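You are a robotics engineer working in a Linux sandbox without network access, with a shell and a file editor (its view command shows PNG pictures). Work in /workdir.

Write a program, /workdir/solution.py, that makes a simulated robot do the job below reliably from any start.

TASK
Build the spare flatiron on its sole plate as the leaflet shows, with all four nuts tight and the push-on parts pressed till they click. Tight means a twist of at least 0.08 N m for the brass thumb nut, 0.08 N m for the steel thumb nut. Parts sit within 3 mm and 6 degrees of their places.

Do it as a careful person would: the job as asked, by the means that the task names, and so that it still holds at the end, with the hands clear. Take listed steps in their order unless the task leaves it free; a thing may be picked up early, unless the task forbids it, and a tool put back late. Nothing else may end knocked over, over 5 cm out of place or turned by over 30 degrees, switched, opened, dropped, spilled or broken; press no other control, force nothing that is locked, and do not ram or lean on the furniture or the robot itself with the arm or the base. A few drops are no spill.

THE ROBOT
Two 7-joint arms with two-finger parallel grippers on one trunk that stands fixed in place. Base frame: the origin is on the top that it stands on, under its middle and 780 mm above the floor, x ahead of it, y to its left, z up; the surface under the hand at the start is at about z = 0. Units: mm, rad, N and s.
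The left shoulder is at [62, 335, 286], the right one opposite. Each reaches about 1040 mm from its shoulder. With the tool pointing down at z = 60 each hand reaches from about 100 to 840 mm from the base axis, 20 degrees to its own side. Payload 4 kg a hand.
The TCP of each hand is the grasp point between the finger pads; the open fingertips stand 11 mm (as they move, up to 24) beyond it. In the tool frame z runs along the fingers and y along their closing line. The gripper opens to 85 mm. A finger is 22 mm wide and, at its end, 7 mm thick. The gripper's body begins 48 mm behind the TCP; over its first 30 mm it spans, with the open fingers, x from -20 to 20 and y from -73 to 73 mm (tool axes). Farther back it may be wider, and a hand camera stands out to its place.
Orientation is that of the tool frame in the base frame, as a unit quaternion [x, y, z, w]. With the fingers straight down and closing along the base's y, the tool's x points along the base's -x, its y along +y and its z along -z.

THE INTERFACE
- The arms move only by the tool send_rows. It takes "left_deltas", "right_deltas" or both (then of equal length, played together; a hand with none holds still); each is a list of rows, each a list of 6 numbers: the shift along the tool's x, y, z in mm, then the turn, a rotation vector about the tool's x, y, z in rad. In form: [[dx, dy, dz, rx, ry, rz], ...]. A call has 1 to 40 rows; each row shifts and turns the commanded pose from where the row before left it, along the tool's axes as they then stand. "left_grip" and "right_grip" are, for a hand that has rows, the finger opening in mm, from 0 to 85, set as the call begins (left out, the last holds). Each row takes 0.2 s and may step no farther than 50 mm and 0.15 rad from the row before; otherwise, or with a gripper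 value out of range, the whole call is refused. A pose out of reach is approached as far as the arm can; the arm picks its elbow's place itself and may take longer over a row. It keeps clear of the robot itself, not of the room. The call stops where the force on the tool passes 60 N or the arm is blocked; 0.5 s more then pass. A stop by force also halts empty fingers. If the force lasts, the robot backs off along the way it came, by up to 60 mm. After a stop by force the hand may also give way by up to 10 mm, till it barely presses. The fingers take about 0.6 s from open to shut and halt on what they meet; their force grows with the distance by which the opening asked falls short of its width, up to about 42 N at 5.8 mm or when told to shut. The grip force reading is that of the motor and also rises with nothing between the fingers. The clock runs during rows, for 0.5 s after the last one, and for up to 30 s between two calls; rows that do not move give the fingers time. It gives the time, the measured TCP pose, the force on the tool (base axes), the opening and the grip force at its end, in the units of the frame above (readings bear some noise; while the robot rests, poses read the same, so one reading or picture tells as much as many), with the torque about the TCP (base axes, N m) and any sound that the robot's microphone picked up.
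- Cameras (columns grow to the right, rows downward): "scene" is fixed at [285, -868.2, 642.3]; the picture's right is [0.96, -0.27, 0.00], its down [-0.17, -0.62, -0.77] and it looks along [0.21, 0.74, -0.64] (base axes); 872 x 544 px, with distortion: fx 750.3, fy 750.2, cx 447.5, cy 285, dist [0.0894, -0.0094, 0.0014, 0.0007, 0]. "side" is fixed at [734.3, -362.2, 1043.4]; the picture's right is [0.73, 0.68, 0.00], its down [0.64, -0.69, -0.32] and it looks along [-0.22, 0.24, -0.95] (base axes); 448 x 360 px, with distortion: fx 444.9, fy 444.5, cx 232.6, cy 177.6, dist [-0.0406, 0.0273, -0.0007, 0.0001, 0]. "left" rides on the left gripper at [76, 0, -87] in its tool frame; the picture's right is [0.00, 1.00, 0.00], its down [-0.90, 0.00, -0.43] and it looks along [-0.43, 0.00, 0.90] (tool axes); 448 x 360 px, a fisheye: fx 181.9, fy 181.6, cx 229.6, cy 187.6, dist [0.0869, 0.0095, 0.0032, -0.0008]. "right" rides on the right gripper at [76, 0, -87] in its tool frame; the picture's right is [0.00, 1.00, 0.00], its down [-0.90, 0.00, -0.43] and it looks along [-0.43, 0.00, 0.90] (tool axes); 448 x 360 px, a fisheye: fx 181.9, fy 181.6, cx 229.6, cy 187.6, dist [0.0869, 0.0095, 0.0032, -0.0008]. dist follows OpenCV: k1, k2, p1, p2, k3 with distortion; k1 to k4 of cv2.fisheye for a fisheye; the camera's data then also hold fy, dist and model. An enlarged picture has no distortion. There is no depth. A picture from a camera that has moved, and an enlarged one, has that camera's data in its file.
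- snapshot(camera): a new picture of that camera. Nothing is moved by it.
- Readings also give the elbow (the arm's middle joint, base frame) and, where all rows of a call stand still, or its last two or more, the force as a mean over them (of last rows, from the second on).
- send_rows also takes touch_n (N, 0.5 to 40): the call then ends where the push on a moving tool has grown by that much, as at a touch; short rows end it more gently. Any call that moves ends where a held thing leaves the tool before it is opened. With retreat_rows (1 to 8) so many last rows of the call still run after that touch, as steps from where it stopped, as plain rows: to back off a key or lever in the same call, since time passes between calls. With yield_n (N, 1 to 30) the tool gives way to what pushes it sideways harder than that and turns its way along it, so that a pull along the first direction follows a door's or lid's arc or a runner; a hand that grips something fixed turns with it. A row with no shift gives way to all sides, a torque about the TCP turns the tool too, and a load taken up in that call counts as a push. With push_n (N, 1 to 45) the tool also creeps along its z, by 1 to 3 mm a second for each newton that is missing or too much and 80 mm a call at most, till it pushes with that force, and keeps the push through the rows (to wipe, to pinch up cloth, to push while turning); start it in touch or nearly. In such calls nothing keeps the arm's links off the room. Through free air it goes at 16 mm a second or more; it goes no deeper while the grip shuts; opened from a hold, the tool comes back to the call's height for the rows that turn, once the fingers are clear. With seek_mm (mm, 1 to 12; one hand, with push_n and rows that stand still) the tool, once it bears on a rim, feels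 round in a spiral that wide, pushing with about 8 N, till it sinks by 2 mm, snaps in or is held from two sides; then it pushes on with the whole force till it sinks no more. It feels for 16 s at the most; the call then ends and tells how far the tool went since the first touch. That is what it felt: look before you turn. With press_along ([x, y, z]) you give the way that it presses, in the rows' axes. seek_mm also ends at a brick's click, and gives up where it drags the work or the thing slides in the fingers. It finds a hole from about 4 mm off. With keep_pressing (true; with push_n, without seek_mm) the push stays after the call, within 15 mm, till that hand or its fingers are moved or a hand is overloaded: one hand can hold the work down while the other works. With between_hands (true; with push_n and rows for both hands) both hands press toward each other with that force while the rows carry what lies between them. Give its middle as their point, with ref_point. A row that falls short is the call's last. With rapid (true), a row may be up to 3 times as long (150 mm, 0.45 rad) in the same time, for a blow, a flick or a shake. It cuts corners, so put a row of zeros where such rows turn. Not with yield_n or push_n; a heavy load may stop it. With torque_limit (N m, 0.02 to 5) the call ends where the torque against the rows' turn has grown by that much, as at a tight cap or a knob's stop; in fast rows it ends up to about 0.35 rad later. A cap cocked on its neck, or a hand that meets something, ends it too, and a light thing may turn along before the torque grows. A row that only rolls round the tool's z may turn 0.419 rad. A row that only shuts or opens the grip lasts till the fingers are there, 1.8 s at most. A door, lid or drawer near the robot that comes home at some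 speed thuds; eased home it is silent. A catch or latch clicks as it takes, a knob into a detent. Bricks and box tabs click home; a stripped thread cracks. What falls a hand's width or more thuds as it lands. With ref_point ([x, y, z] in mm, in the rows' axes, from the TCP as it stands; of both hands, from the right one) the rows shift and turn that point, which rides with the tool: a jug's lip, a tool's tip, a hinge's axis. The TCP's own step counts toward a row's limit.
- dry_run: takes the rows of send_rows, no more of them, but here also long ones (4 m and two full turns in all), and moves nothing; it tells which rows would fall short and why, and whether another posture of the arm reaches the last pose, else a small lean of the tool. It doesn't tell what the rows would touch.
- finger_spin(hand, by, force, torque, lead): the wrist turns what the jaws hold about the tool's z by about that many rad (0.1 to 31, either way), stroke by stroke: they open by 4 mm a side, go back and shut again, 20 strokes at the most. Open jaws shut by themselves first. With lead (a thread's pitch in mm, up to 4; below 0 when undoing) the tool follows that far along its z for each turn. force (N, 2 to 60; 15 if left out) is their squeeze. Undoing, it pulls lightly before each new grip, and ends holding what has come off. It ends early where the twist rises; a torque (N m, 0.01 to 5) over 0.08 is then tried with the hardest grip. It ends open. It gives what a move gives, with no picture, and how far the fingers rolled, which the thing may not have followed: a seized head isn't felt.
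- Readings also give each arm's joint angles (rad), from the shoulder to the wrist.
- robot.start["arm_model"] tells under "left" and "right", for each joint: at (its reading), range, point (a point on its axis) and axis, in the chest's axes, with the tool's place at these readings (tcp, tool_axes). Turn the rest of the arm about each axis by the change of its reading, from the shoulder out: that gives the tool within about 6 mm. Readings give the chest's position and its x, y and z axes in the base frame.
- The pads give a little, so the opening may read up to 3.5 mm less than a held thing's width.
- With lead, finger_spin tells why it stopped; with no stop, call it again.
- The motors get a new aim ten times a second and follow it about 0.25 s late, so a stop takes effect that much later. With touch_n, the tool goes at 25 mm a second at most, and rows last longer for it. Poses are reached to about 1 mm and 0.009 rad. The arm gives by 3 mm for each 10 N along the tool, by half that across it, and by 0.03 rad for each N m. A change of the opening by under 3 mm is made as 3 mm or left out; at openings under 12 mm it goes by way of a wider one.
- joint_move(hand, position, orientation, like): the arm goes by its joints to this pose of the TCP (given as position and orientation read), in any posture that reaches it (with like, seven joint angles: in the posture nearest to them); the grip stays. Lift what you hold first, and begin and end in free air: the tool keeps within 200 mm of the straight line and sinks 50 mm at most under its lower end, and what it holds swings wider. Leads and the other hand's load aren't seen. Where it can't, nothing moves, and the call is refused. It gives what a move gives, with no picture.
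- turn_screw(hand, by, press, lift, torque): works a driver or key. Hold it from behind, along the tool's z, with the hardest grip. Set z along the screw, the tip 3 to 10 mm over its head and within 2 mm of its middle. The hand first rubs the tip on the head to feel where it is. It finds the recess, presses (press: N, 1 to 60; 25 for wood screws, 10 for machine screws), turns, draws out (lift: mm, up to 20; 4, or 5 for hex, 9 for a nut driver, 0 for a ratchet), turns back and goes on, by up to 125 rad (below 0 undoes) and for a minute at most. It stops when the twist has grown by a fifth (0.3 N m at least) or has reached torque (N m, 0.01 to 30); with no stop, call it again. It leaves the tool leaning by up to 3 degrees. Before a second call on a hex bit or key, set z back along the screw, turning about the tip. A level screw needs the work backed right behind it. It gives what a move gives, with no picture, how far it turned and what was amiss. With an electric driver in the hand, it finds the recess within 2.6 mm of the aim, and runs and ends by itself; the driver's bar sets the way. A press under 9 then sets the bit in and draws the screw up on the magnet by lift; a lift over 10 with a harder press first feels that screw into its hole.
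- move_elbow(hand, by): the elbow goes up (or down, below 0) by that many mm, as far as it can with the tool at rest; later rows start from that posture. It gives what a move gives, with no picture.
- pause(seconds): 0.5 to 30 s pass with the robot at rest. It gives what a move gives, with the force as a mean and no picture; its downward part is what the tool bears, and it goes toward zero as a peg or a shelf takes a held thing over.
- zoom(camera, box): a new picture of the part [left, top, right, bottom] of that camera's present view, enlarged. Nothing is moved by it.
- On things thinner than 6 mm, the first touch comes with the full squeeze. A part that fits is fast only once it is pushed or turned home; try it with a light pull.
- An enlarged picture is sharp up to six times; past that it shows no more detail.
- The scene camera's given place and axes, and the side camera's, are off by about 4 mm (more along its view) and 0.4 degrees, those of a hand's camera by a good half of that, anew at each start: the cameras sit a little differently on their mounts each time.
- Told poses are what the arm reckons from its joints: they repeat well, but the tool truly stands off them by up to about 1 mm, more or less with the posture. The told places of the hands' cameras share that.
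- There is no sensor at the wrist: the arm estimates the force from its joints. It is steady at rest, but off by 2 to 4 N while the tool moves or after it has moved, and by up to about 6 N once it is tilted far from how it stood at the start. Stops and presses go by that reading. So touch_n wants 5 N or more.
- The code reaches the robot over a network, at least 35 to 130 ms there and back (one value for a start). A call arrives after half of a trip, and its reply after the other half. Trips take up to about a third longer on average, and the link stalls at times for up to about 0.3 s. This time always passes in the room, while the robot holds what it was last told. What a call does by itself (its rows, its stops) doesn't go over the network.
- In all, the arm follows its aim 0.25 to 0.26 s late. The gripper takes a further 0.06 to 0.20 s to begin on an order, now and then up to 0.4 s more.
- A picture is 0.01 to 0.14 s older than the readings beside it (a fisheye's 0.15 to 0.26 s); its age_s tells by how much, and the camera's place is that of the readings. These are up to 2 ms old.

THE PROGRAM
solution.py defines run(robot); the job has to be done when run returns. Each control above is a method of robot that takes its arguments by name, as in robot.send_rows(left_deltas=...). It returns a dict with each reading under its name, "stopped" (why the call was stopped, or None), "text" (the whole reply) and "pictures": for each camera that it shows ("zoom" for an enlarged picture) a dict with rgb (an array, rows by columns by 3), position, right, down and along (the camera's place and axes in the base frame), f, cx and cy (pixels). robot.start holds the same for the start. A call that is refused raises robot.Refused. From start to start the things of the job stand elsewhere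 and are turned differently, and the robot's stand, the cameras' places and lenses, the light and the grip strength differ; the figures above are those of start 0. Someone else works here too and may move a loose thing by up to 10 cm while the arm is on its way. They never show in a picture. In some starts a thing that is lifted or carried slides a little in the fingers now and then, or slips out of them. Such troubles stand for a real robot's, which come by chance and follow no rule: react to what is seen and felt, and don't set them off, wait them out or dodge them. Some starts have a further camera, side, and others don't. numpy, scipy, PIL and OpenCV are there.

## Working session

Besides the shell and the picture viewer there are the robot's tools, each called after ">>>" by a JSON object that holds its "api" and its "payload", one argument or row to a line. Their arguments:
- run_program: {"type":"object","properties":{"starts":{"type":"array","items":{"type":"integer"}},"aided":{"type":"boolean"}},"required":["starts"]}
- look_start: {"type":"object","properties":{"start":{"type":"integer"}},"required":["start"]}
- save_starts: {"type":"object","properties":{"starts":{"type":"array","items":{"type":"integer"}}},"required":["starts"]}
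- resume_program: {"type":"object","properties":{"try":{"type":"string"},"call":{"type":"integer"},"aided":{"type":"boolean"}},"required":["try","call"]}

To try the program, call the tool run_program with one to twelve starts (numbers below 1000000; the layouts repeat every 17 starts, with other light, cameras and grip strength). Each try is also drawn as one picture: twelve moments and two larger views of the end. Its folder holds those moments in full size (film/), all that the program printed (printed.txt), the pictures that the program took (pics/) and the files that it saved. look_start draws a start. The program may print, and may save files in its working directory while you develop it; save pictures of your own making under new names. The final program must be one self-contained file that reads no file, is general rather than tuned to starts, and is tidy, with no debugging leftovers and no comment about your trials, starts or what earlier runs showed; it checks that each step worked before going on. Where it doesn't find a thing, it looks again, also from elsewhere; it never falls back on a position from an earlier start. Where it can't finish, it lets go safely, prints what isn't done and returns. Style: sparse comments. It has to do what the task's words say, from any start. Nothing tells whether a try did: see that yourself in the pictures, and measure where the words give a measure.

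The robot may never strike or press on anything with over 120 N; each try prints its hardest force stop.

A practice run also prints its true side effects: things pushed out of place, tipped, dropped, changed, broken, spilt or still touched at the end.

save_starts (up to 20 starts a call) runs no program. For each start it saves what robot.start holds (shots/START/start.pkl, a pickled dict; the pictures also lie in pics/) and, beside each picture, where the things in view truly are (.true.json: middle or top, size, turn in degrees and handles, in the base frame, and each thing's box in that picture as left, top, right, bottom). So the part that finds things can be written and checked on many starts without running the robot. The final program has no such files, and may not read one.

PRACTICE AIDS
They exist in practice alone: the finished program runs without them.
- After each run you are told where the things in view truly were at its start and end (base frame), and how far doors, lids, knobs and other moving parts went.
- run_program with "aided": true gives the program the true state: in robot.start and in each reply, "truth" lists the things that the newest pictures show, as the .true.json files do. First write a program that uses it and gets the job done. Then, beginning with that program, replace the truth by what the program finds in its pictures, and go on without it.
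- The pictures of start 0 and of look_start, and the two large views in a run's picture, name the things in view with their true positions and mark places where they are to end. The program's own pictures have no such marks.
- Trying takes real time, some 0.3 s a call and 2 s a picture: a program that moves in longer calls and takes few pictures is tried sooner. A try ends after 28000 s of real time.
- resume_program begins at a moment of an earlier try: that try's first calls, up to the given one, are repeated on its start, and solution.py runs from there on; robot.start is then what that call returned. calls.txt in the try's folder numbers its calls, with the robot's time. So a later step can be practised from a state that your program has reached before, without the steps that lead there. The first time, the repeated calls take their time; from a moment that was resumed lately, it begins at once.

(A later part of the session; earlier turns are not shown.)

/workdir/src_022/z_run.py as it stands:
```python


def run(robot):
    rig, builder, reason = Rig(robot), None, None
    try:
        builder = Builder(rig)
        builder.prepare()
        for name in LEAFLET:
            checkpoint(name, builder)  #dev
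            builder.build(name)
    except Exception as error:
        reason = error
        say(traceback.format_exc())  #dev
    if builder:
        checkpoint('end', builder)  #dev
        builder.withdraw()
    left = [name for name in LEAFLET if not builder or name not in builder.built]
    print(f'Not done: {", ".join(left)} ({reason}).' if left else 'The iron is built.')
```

```bash
cd /workdir && cat dev/x5.py && cat dev/build.py && wc -l src/*.py
```

```text
RUN 022 causes: (1) straight move between two vantage poses hit the rear long stud (sole is loose on the board, board loose on table); (2) plan_strokes clearance==level margin bug; (3) find() chose the other nut while one sat on the stud; (4) fuse lifted after pressing took the block along; (5) outer knuckle model too slim (handle); (6) programs share my 4 GB: surveys OOM-killed with 12 in parallel; (7) s9 spindle along board edge needs end-to-end hold. Cap dev runs (abort early): batch took 7 h.
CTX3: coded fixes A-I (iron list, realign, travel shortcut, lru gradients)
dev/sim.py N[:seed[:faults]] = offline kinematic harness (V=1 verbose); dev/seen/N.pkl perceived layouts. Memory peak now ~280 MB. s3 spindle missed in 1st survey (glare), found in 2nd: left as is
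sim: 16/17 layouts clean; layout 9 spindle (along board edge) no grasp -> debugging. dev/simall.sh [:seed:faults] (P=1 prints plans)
def run(robot):
    B = resumed(robot)
    if B is None:
        DEV['seen'] = robot.start.get('truth') or []
        B = Builder(Rig(robot)); B.prepare()
    fails = 0
    for name in list(LEAFLET):
        if name in B.built: continue
        checkpoint(name, B)
        try: B.build(name)
        except Exception as e:
            say('FAILED', name, traceback.format_exc()); print('FAILED', name, repr(e)[:80]); fails += 1
            if fails > 1: break
            try: B.withdraw()
            except Exception: break
    checkpoint('end', B)
    show('end', B.stereo(carry(B.sole.pose, (0, 0, 90)), 110, 170), [])
    B.withdraw()
    print(len(B.built), 'built')
"""build.py MAIN [state file]: solution.py = src + dev hooks + dev/MAIN.py ;  build.py final"""
import sys,glob,base64,re,os
src=''.join(open(f).read() for f in sorted(glob.glob('/workdir/src/[a-y]_*.py')))
if sys.argv[1]=='final':
    out=''.join(l for l in (src+open('/workdir/src/z_run.py').read()).splitlines(True) if not l.rstrip().endswith('#dev'))
else:
    out=src+'\n\n'+open('/workdir/dev/hooks.py').read()+open('/workdir/dev/truth.py').read()
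    out+=open('/workdir/src/z_run.py' if sys.argv[1]=='dev' else f'/workdir/dev/{sys.argv[1]}.py').read()
    if len(sys.argv)>2:
        out+=f"\nSTATE={base64.b64encode(open(sys.argv[2],'rb').read())!r}\nSTATE_CALL={int(sys.argv[3] if len(sys.argv)>3 else os.path.basename(sys.argv[2]).split('_')[1])}\n"
compile(out,'solution.py','exec'); open('/workdir/solution.py','w').write(out); print(len(out.splitlines()),'lines')
   225 src/a_geom.py
   218 src/b_parts.py
   181 src/c_view.py
   270 src/d_arm.py
   252 src/e_plan.py
   388 src/f_find.py
   288 src/g_scout.py
   480 src/h_job.py
    18 src/z_run.py
  2320 total
```

```bash
cd /workdir && cat src/h_job.py src/z_run.py
```

```text
class Builder(Scout):
    def __init__(self, rig):
        super().__init__(rig)
        self.built, self.clicks, self.threaded, self.tried = {}, 0, False, []

    def seat_of(self, step):
        return (self.built[step.host] if step.host else self.sole).pose @ step.seat

    @property
    def clicked(self):
        return self.rig.clicks > self.clicks

    def observe(self, arm, kind, T):
        if kind.large:
            spots = [((x, 0, kind.size[2] * (0.5 if kind is HANDLE else 1)), 46 if kind is HANDLE else 40) for x in (48, -52)]
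        else:
            spots = [(kind.middle, kind.radius + 9)]
        return [view for point, radius in spots for view in self.look(arm, carry(T, point), radius)]

    def views_from(self, arm, body, hover, opening):
        """Pictures of the body from beside the hover pose and from it."""
        aside = self.vantage(arm, hover, [(-55, 0, -10), (0, 50, -10), (0, -50, -10), (0, 0, -60)], opening)
        self.take_over(arm)
        views = []
        for T in [*aside[:1], hover]:
            self.travel(arm, T, grip=opening, still=3)
            views += self.observe(arm, body.kind, body.pose)
        return views

    # Planning

    def plan_seat(self, step, body):
        kind = body.kind
        straight = kind.turns or kind.fit == 'screw' or body.tilt < 0.7

        def wanted(hold, way):
            fits = angle(way, -Z) < 0.01 if straight else 0.6 < angle(way, -Z) < 1.6
            return Z if fits and hold is kind.holds[0] else None

        def goals(grasp):
            spins = [0, np.pi][:kind.turns] or HEADINGS
            return np.array([self.seat_of(step) @ pose(turn(Z, a)) @ grasp.spin for a in spins]), 0

        grasps = [g for g in self.world.grasps(body, wanted, 9) if g.tips[:, 2].min() > GAP - 0.05]
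        return self.world.choose(grasps, goals, self.active, step.rise + 12)

    def spots(self, body):
        """Free places on the board, well within reach."""
        world = self.world
        hx, hy = BOARD_HALF - 45 - 0.4 * body.kind.radius
        places = carry(world.board.pose, [(x, y, 0) for x in np.arange(-hx, hx, 20) for y in np.arange(-hy, hy, 20)])
        free = np.min([b.shape.distance(carry(inv(b.pose), places + [0, 0, 4])) for b in world.bodies + self.leads if b is not body], 0)
        away = np.linalg.norm(places - self.sole.pose[:3, 3], axis=1)
        chosen = []
        for k in np.argsort(away / 12 - np.minimum(free - body.kind.radius, 45)):
            if len(chosen) < 4 and all(np.linalg.norm(places[k] - c) > 70 for c in chosen):
                chosen.append(places[k])
        return chosen

    def spare_goals(self, body, R):
        """For a grasp, the free places at which it can put the part down turned to R, and their bonus."""
        kind, world = body.kind, self.world
        places = np.array([resting(kind, turn(Z, a) @ R, p) for p in self.spots(body) for a in HEADINGS[::2]])
        free = world.clearance(places, kind.balls, bodies=[b for b in world.bodies if b is not body], cap=20)
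        bonus = np.where(free > 12, -0.2 * (np.arange(len(places)) // 12), -99)
        if abs(R[2, 2]) < 0.5:
            ways = unit(-places[:, :3, 2] - Z)
            lines = unit(np.cross(ways, Z))
            hands = np.array([pose(np.c_[np.cross(y, z), y, z], T[:3, 3]) for y, z, T in zip(lines, ways, places)])
            bonus += 5 * np.max([world.postures(arm, hands @ pose(turn(Z, a)))[1]
                                 for arm in self.rig.arms for a in (0, np.pi)], 0) - 5

        def goals(grasp):
            here = places @ grasp.spin @ pose(swing(leaning(kind, R, grasp.inner[:3, 2]), R[2]))
            lowest = carry(here[0], kind.shape.corners)[:, 2].min()
            drop = max(0, lowest + GAP - carry(here[0], grasp.tips)[:, 2].min())
            return np.array([lifted(T, world.floors[1] - lowest + drop) for T in here]), bonus - 0.3 * drop - 99 * (drop > 4)

        return goals

    def plan_move(self, body, R):
        """A grasp and a free place to put the part down, turned to R."""
        def wanted(hold, way):
            up = leaning(body.kind, R, way)
            if body.kind.turns == 0:
                fits = abs(angle(way, -Z) - angle(up, Z)) < 1.0 and (hold.line is None or abs(R[2, 2]) < 0.5)
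            else:
                fits = abs(hold.line @ R[2]) < 0.1 and angle(way, -up) < 1.0
            return up if fits else None

        grasps = self.world.grasps(body, wanted, 0.5 * (R[2, 2] > 0.9))
        return self.world.choose(grasps, self.spare_goals(body, R), self.active, 30)

    def plan(self, step, body):
        """The next grasp, and whether it takes the part to its seat; if not, nearer to upright or to a handier place."""
        grasp = self.plan_seat(step, body)
        if grasp:
            return grasp, True
        now, poor = at_rest(body.kind, body.pose[:3, :3])[2, 2], None
        for R in sorted(rests(body.kind), key=lambda R: -R[2, 2]):
            grasp = self.plan_move(body, R) if R[2, 2] > now - 0.1 else None
            if grasp and grasp.merit > 2.3:
                return grasp, False
            poor = poor or grasp
        if poor is None:
            raise Trouble('there is no way to grasp it')
        return poor, False

    # Picking and putting down

    def hover(self, grasp):
        depth = (carry(inv(grasp.inner), grasp.body.shape.corners)[:, 2]).min()
        return backed(grasp.pose, np.clip(tip(grasp.hold.width) - depth + 14, 30, 65))

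    def measure(self, grasp, first):
        """Brings the hand over the part and fits its pose anew; at first, the handle's both ways round."""
        body, screens = grasp.body, self.screens(grasp.body)
        views = self.views_from(grasp.arm, body, self.hover(grasp), grasp.opening)
        guesses = [Body(body.kind, body.pose @ pose(turn(Z, a))) for a in [0, np.pi][:1 + (first and body.kind is HANDLE)]]
        fits = [judged(body.kind, refined(guess, views, screens, self.world.floors, 6), views, screens) for guess in guesses]
        found = max(fits, key=lambda b: b.evidence)
        say('measure', body.kind.name, found.middle - body.middle, np.degrees(rotvec(found.pose[:3, :3] @ body.pose[:3, :3].T)), [round(b.score, 2) for b in fits], np.degrees(found.tilt))  #dev
        show('pick ' + body.kind.name, views, [(body, found.pose)], screens)  #dev
        if found.score < POSSIBLE:
            raise Trouble('the part is not where it was')
        body.pose = found.pose

    def pick(self, grasp):
        arm, body, hold = grasp.arm, grasp.body, grasp.hold
        self.travel(arm, self.hover(grasp), grip=grasp.opening, still=1)
        self.go(arm, backed(grasp.pose, 25), step=20)
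        for force in (8, 12):
            arm.move(grasp.pose, step=5, touch_n=force)
            if apart(arm.pose, grasp.pose)[0] < 2:
                arm.grip(0)
                break
        say('grip', arm.width, arm.reading('finger_force'), arm.reading('contact_force'), (inv(grasp.pose) @ arm.pose)[:3, 3])  #dev
        if not -5.5 < arm.width - hold.width < 3.5:
            arm.grip(grasp.opening)
            arm.move(self.hover(grasp), step=15)
            raise Trouble('the fingers did not close on the part')
        held = inv(arm.pose) @ body.pose
        line = held[:3, :3] @ hold.line if hold.line is not None else unit(Y - held[:3, 2] * held[1, 2])
        R = swing(line * np.sign(line[1]), Y) @ held[:3, :3]
        grasp.inner = inv(pose(R, carry(held, hold.middle) * [1, 0, 1] - R @ hold.middle))
        self.held = grasp

    def check_hold(self):
        """Fits the part's pose in the hand; tells whether it still sits as it was taken."""
        grasp = self.held
        arm, body, was, pivot = grasp.arm, grasp.body, inv(grasp.inner), grasp.hold.middle
        views = self.observe(arm, body.kind, arm.pose @ was)
        for view in views:
            view.camera, view.screens = arm.mount, [(view.screens[0][0], np.eye(4), 0.6)]
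        fits = [fit(body.shape, was, views, reaches + (2, 1.5, 1, 0.7, 0.5, 0.5), spread, pivot=pivot)
                for reaches, spread in (((), [0.6, 0.3, 0.4, 0.006, 0.02, 0.006]), ((7, 5, 4, 3), [2, 0.3, 2, 0.006, 0.15, 0.006]))]
        scores = [support(body.shape, T, views) for T in fits]
        slid = scores[1] > scores[0] + 0.12
        T = fits[int(slid)]
        for F, s in zip(fits, scores): say('  held', carry(F, pivot) - carry(was, pivot), np.degrees(rotvec(F[:3, :3] @ was[:3, :3].T)), s, arm.width)  #dev
        show('held ' + body.kind.name, views, [(body, T)])  #dev
        if max(scores) > 0.3:
            grasp.inner = inv(T)
        distance, twist = apart(T @ shift(*pivot), was @ shift(*pivot))
        return max(scores) > 0.3 and distance < 2 and twist < 0.09

    def let_go(self):
        grasp, self.held = self.held, None
        grasp.body.pose = grasp.arm.pose @ inv(grasp.inner)
        grasp.arm.move(grip=grasp.opening, still=2)
        self.go(grasp.arm, self.hover(grasp), step=15)

    def put_down(self):
        grasp = self.held
        arm, body = grasp.arm, grasp.body
        self.travel(arm, lifted(grasp.goal, 20) @ grasp.inner, still=3)
        self.check_hold()
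        target = lifted(grasp.goal, -4) @ grasp.inner
        self.go(arm, lifted(target, 18), step=10)
        for force in (6, 9):
            arm.move(target, step=3, touch_n=force)
            if arm.pose[2, 3] < target[2, 3] + 7:
                break
        say('put down', (arm.pose @ inv(grasp.inner) - grasp.goal)[:3, 3], arm.reading('contact_force'))  #dev
        self.let_go()
        place = np.r_[body.middle[:2], self.world.floor(body.middle)]
        body.pose = resting(body.kind, at_rest(body.kind, body.pose[:3, :3]), place)
        body.sure, body.handled = False, True

    def set_aside(self):
        """Puts the held part down at a free place, upright if that can be done."""
        grasp, options = self.held, [(-20, self.held.body.pose)]
        for R in rests(grasp.body.kind):
            merit, goal = self.world.best_goal(grasp.arm, grasp, self.spare_goals(grasp.body, R), 30)
            options.append((merit + 5 * R[2, 2], goal))
        grasp.goal = max(options, key=lambda o: o[0])[1]
        self.put_down()

    def realign(self):
        """Looks whether the iron still stands where it did; if not, all is looked over anew."""
        top = [self.sole, *(b for b in self.built.values() if b.kind in (ELEMENT, PLATE, COVER, DECK))][-1]
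        views, fits = self.stereo(top.middle, 140, 230), []
        for k, T in enumerate((top.pose, slid(top, views))):
            screens = [(b.shape, T @ inv(top.pose) @ b.pose, 0.3) for b in self.iron if b is not top]
            T = fit(top.shape, T, views, (4, 3, 2, 1.5, 1, 1), [3, 3, 0.3, 1e-4, 1e-4, 0.03], screens=screens)
            fits.append((support(top.shape, T, views, screens) - 0.1 * k, T))
        score, T = max(fits, key=lambda f: f[0])
        distance, twist = apart(T, top.pose)
        say('realign', top.kind.name, [round(f[0], 2) for f in fits], distance, twist)  #dev
        show('realign', views, [(top, T)])  #dev
        if score > 0.3 and distance + 100 * twist > 3:
            self.displace(self.iron, T @ inv(top.pose))
        if score < 0.3 or distance + 100 * twist > 6:
            self.survey()

    def recover(self, body):
        """Gets the hand empty and clear, and looks afresh at the iron and round where the part was last."""
        arm = self.active or self.rig.arms[0]
        arm.move(grip=None if self.held else arm.width + 8, still=5)
        if self.held and not self.holding():
            body.pose, self.held = arm.pose @ inv(self.held.inner), None
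            body.pose[2, 3] -= body.middle[2] - self.world.floors[1] - 15
        arm.move(lifted(arm.aim, np.clip(260 - arm.aim[2, 3], 0, 60)), step=10, touch_n=20)
        if self.held:
            self.set_aside()
        self.realign()
        if body and body not in self.iron:
            self.forget([body])
            self.look_round(body.middle, body.kind, [body])

    # Seating

    def sight_pins(self, pins, hover, screens):
        """Two poses near the hover from which the pins show past the fingers and the held part."""
        grasp = self.held
        arm, body, width = grasp.arm, grasp.body, grasp.hold.width
        out = 28 + 0.65 * (body.kind.size[1] if body.kind.large else width)
        offsets = [(x, y, z) for x in (0, -out) for y in (0, out, -out) for z in (0, -20, -45)]
        places = self.vantage(arm, hover, offsets, width)
        if not len(places):
            raise Trouble('there is no room to look at its pins')
        marks = (pins[:, None] + np.vstack([ring(circle(6, 6), z) for z in (5, 0, -3)])).reshape(-1, 3)
        seen = []
        for T in places:
            lens = View(arm.lens, T @ arm.mount, [(finger_screen(round(width)), T, 1.5), (body.shape, T @ inv(grasp.inner), 1.5)])
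            seen.append(np.mean(lens.shows(marks, screens) & (unit(marks - lens.eye) @ lens.camera[:3, 2] > 0.55)))
        rays = (places @ arm.mount)[:, :3, 3] - pins.mean(0)
        merit = 4 * np.array(seen) - np.linalg.norm(rays, axis=1) / 150 - np.linalg.norm((places - hover)[:, :3, 3], axis=1) / 150
        pairs = merit + merit[:, None] + 4 * np.minimum(np.arccos(np.clip(unit(rays) @ unit(rays).T, -1, 1)), 0.55)
        pair = list(np.unravel_index(pairs.argmax(), pairs.shape))
        say('sight', [(inv(hover) @ T)[:3, 3].round() for T in places[pair]], np.array(seen)[pair], np.degrees(angle(*rays[pair])), len(places))  #dev
        return sorted(places[pair], key=lambda T: apart(T, arm.aim)[0])

    def aim_at_pins(self, step, spin):
        """Looks at the pins from two sides and fits the pose of the part that bears them."""
        grasp = self.held
        arm, body = grasp.arm, grasp.body
        host = self.built[step.host] if step.host else self.sole
        hover = lifted(self.seat_of(step) @ spin, step.rise + 12) @ grasp.inner
        pins, screens, views = carry(host.pose, step.pins - [0, 0, 4]), self.screens(host, body), []
        spots = [(pin, 16) for pin in pins]
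        if 0 < np.linalg.norm(pins[0] - pins[-1]) < 40:
            spots = [(pins.mean(0), 26)]
        for T in self.sight_pins(pins, hover, screens):
            self.travel(arm, T, still=3)
            for view in [view for spot in spots for view in self.look(arm, *spot)]:
                view.screens.append((body.shape, view.tool @ inv(grasp.inner), 1.0))
                views.append(view)
        pivot, spread = step.pins.mean(0), [1.5, 1.5, 0.7, 1e-4, 1e-4, 0.01 if len(step.pins) > 1 else 1e-4]
        fits = [fit(host.shape, host.pose, views, wide + (2.5, 2, 1.5, 1, 0.7, 0.5, 0.4), spread, screens=screens, pivot=pivot)
                for wide in ((), (8, 6, 4, 3))]
        score, T = max(((support(host.shape, T, views, screens) - 0.1 * k, T) for k, T in enumerate(fits)), key=lambda f: f[0])
        say('pins', carry(T, pivot) - carry(host.pose, pivot), np.degrees(rotvec(T[:3, :3] @ host.pose[:3, :3].T)), score, len(views))  #dev
        show('pins ' + body.kind.name, views, [(host, T)], screens)  #dev
        if score < 0.3:
            raise Trouble('its pins are not where they were')
        self.displace(self.iron, T @ inv(host.pose))

    def seat(self, step):
        """Lowers the held part over its pins and lets go once it is on them."""
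        grasp = self.held
        arm, kind = grasp.arm, step.kind
        spin = pose((inv(self.seat_of(step)) @ grasp.goal)[:3, :3])
        for last in (False, True):
            self.aim_at_pins(step, spin)
            home = self.seat_of(step) @ spin
            self.travel(arm, lifted(home, step.rise + 8) @ grasp.inner, still=3)
            if not self.check_hold():
                raise Trouble('the part slid in the fingers')
            self.go(arm, lifted(home, step.rise + 3) @ grasp.inner, step=4)
            deep = 2.0 if kind.fit == 'loose' else step.rise + (1 if kind is FUSE else -2.5)
            for force in (6, 10):
                arm.move(lifted(home, -4) @ grasp.inner, step=4, touch_n=force)
                height = (arm.pose @ inv(grasp.inner) - home)[2, 3]
                say('touch', (arm.pose @ inv(grasp.inner) - home)[:3, 3], arm.reading('contact_force'))  #dev
                if height < deep:
                    break
            if not self.clicked and not self.holding():
                raise Trouble('the part left the fingers')
            if kind.fit == 'push' and height < deep and not self.clicked:
                arm.press((8, 16, 24))
            if self.clicked or height < deep or last and height < step.rise - (0.5 if kind.fit == 'push' else 3):
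                self.iron.append(grasp.body)
                return self.let_go()
            self.go(arm, lifted(home, step.rise + 12) @ grasp.inner, step=6)
        raise Trouble('it does not go over its pins')

    def is_on(self, step, body, highest):
        """Whether the part is on its pins, the right way round, and at most so far above its seat."""
        T = inv(self.seat_of(step)) @ body.pose
        yaw = wrap(body.kind.turns * heading(T[:3, 0])) / max(body.kind.turns, 1)
        return np.hypot(*T[:2, 3]) < 4.5 and -3 < T[2, 3] < highest and max(angle(T[:3, 2], Z), abs(yaw)) < 0.1

    def over(self, body, width, lift):
        """The handiest arm and downward pose with the fingertips so far over the part's top, or as near as is free."""
        top = carry(body.pose, (0, 0, 64 if body.kind is HANDLE else body.kind.size[2])) + (tip(width) + lift) * Z
        raises = np.repeat([0, 15, 30, 45, 60] if lift else [0], len(HEADINGS))
        poses = np.array([pose(downward(a), top + h * Z) for a, h in zip(np.resize(HEADINGS, len(raises)), raises)])
        free = self.world.clearance(poses, gripper_balls(width, width), [] if lift else [body], 8) / 2 - raises / 20
        options = []
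        for arm in self.rig.arms:
            merit = 2 * self.world.postures(arm, poses)[1] + free - [0.4 * apart(arm.aim, T)[1] for T in poses]
            options.append((merit.max() + (arm is self.active), arm, poses[merit.argmax()]))
        return max(options, key=lambda o: o[0])[1:]

    def inspect(self, step, body, arm, hover, opening):
        """Fits the pose of a part that should be on its pins; gives its height over its seat."""
        views, screens = self.views_from(arm, body, hover, opening), self.screens(body)
        seat, was = self.seat_of(step), body.pose
        if body.kind.turns != 1:
            spin = heading((inv(seat) @ body.pose)[:3, 0])
            seat = seat @ pose(turn(Z, np.pi * round(spin / np.pi) if body.kind.turns else spin))
        lean = 1e-3 if body.kind.fit == 'screw' else 0.02
        fits = [fit(body.shape, T, views, (3, 2.5, 2, 1.5, 1, 0.7, 0.5, 0.5), [1.5, 1.5, 3, lean, lean, 0.02], screens=screens)
                for T in (seat, lifted(seat, 2.5), lifted(seat, 5), pose(seat[:3, :3], body.pose[:3, 3]))]
        score, body.pose = max(((support(body.shape, T, views, screens), T) for T in fits), key=lambda f: f[0])
        say('inspect', (body.pose - seat)[:3, 3], np.degrees(rotvec(body.pose[:3, :3] @ seat[:3, :3].T)), score)  #dev
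        show('inspect ' + body.kind.name, views, [(body, body.pose)], screens)  #dev
        seen = score > 0.3 and self.is_on(step, body, step.rise)
        if not seen and not self.clicked:
            body.pose = was
            if not self.threaded:
                self.iron.remove(body)
            raise Trouble('it is not on its pins')
        body.pose = pose(seat[:3, :3], (body.pose if seen else seat)[:3, 3])
        return (body.pose - seat)[2, 3]

    def press_home(self, body):
        """Presses on the part's top with the shut fingertips."""
        arm, T = self.over(body, 0, 0)
        self.take_over(arm)
        self.travel(arm, lifted(T, 45), grip=0, still=3)
        self.go(arm, lifted(T, 8), step=10, still=2)
        arm.move(lifted(T, -8), step=3, touch_n=6)
        say('top', (arm.pose - T)[:3, 3])  #dev
        if not self.clicked:
            arm.press((12, 22, 32, 40, 47, 53))
        self.go(arm, lifted(T, 25), step=10)

    def fasten(self, step, body):
        """Checks that a part that is not a nut sits down, pressing it till it clicks where it has to."""
        for presses in range(3):
            height = self.inspect(step, body, *self.over(body, 50, 20), 50)
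            if step.kind.fit == 'loose' or self.clicked or presses == 2:
                break
            self.press_home(body)
        if height > 2.5 and not self.clicked:
            self.iron.remove(body)
            raise Trouble('it stands too high')

    # Tightening

    def plan_strokes(self, body, hub, balls):
        """The arm, the first heading and the length of the longest strokes that meet nothing."""
        yaws = np.arange(63) * 2 * np.pi / 63
        poses = np.array([pose(downward(-a), hub) for a in yaws])
        free = np.min([self.world.clearance(p, balls, [body]) for p in (shift(0, 0, h) @ poses for h in (1, 12))], 0) > 2
        options = []
        for arm in self.rig.arms:
            q, room = (v[:, 0] for v in arm.solve(poses, [0.0])[:2])
            good = np.tile(free & (room > 0.45), 2)
            for k in range(len(yaws)):
                n = min(np.argmin(np.r_[good[k:], False]) - 1, 28)
                merit = n + 12 * (arm is self.rig.arms[0]) - abs(q[(k + n // 2) % len(yaws), 6])
                if n > 5:
                    options.append((merit, arm, -yaws[k], n * yaws[1]))
        if not options:
            raise Trouble('there is no room to turn the nut')
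        return max(options, key=lambda o: o[0])[1:]

    def tighten(self, step, body):
        """Runs the nut down to its seat and on till the fingers slip round it, at last under the hardest grip."""
        width, seat = step.kind.holds[0].width, self.seat_of(step)
        opening, level = width + 8, seat[2, 3] + 2 + tip(width)
        arm, yaw, stroke = self.plan_strokes(body, np.r_[body.pose[:2, 3], level], gripper_balls(opening, width))
        say('strokes', arm.side, np.degrees(yaw), stroke)  #dev
        hover = pose(downward(yaw), np.r_[body.pose[:2, 3], level + step.kind.size[2] + 14])
        height = self.inspect(step, body, arm, hover, opening)
        for _ in range(5):
            start, last = pose(downward(yaw), np.r_[body.pose[:2, 3], level]), self.threaded and height < 1.8
            self.go(arm, start, step=6)
            due = 2 * np.pi * (max(height, 0 if self.threaded else 5) / THREAD + (1.2 if last else 0.4))
            while due > 0:
                turned = arm.roll(start, min(stroke, max(due, 1)), 0.3, width - 3)
                arm.roll(start @ pose(turn(Z, turned)), -turned, 0.3, opening)
                self.mind_elbow(arm)
                due -= max(turned, 0.3)
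                nut_truth(self, arm, body, last)  #dev
            if last:
                arm.roll(start, min(stroke, 0.9), 0.06, 0)
                arm.move(grip=opening, still=4)
                nut_truth(self, arm, body, last)  #dev
            self.go(arm, lifted(arm.aim, hover[2, 3] - level), step=15)
            height = self.inspect(step, body, arm, hover, opening)
            self.threaded = self.threaded or height < 3.5
            say('nut', height, last)  #dev
            if last and height < 1.8:
                return
        raise Hopeless('a nut does not come tight')

    # The job

    def advance(self, step, body):
        """Takes the part one move nearer to its seat."""
        self.forget([b for b in self.loose if b is not body and self.sole.shape.distance(
            carry(inv(self.sole.pose), [b.middle]) * [1, 1, 0])[0] < 1])
        if self.is_on(step, body, 2.5 if step.kind.fit == 'loose' else step.rise - 1):
            return self.iron.append(body)
        for again in (False, True):
            grasp, direct = self.plan(step, body)
            self.tried = [(grasp.arm, grasp.pose, 3)]
            distance, twist = apart(grasp.arm.aim, self.hover(grasp))
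            if not again or distance > 25 or twist > 0.4:
                self.measure(grasp, not again)
        say('plan', direct, grasp.arm.side, 'w', grasp.hold.width, 'tool', grasp.pose[:3, 2], 'tips', grasp.tips[:, 2].min(), 'merit', grasp.merit, 'lean', np.degrees(angle(grasp.goal[:3, 2], Z)), 'goal', (grasp.goal @ grasp.inner)[:3, [0, 2]].T.ravel())  #dev
        self.pick(grasp)
        if direct:
            self.seat(step)
        else:
            self.put_down()

    def build(self, name):
        step, body, trouble, near = LEAFLET[name], None, None, self.sole.middle
        self.clicks, self.threaded, self.misses, self.world.shunned = self.rig.clicks, False, [], []
        for _ in range(14):
            try:
                if trouble:
                    self.recover(body)
                    trouble = None
                if body not in self.iron:
                    near, body = body.middle if body else near, None
                    body = self.find(step.kind, self.seat_of(step)[:3, 3], near)
                    self.advance(step, body)
                if body in self.iron:
                    (self.tighten if step.kind.fit == 'screw' else self.fasten)(step, body)
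                    body.pose[2, 3] = self.seat_of(step)[2, 3]
                    self.built[name] = body
                    return
            except (Trouble, self.rig.robot.Refused) as error:
                trouble, self.world.shunned, self.tried = str(error), self.world.shunned + self.tried, []
                self.misses += [body.middle] if body else []
                say('TROUBLE', name, trouble[:150])  #dev
        raise Hopeless(trouble or 'it cannot be brought upright')

    def withdraw(self):
        """Puts down whatever is held and takes both hands clear."""
        if self.holding():
            try:
                self.set_aside()
            except Trouble:
                self.active.move(lifted(self.active.aim, -200), step=5, touch_n=8)
                self.active.grip(self.active.width + 15)
        self.held = None
        for arm in sorted(self.rig.arms, key=lambda arm: arm is not self.active):
            try:
                self.park(arm)
            except Trouble:
                arm.move(lifted(arm.aim, 100), step=10, touch_n=20)


def run(robot):
    rig, builder, reason = Rig(robot), None, None
    try:
        builder = Builder(rig)
        builder.prepare()
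        for name in LEAFLET:
            checkpoint(name, builder)  #dev
            builder.build(name)
    except Exception as error:
        reason = error
        say(traceback.format_exc())  #dev
    if builder:
        checkpoint('end', builder)  #dev
        builder.withdraw()
    left = [name for name in LEAFLET if not builder or name not in builder.built]
    print(f'Not done: {", ".join(left)} ({reason}).' if left else 'The iron is built.')
```

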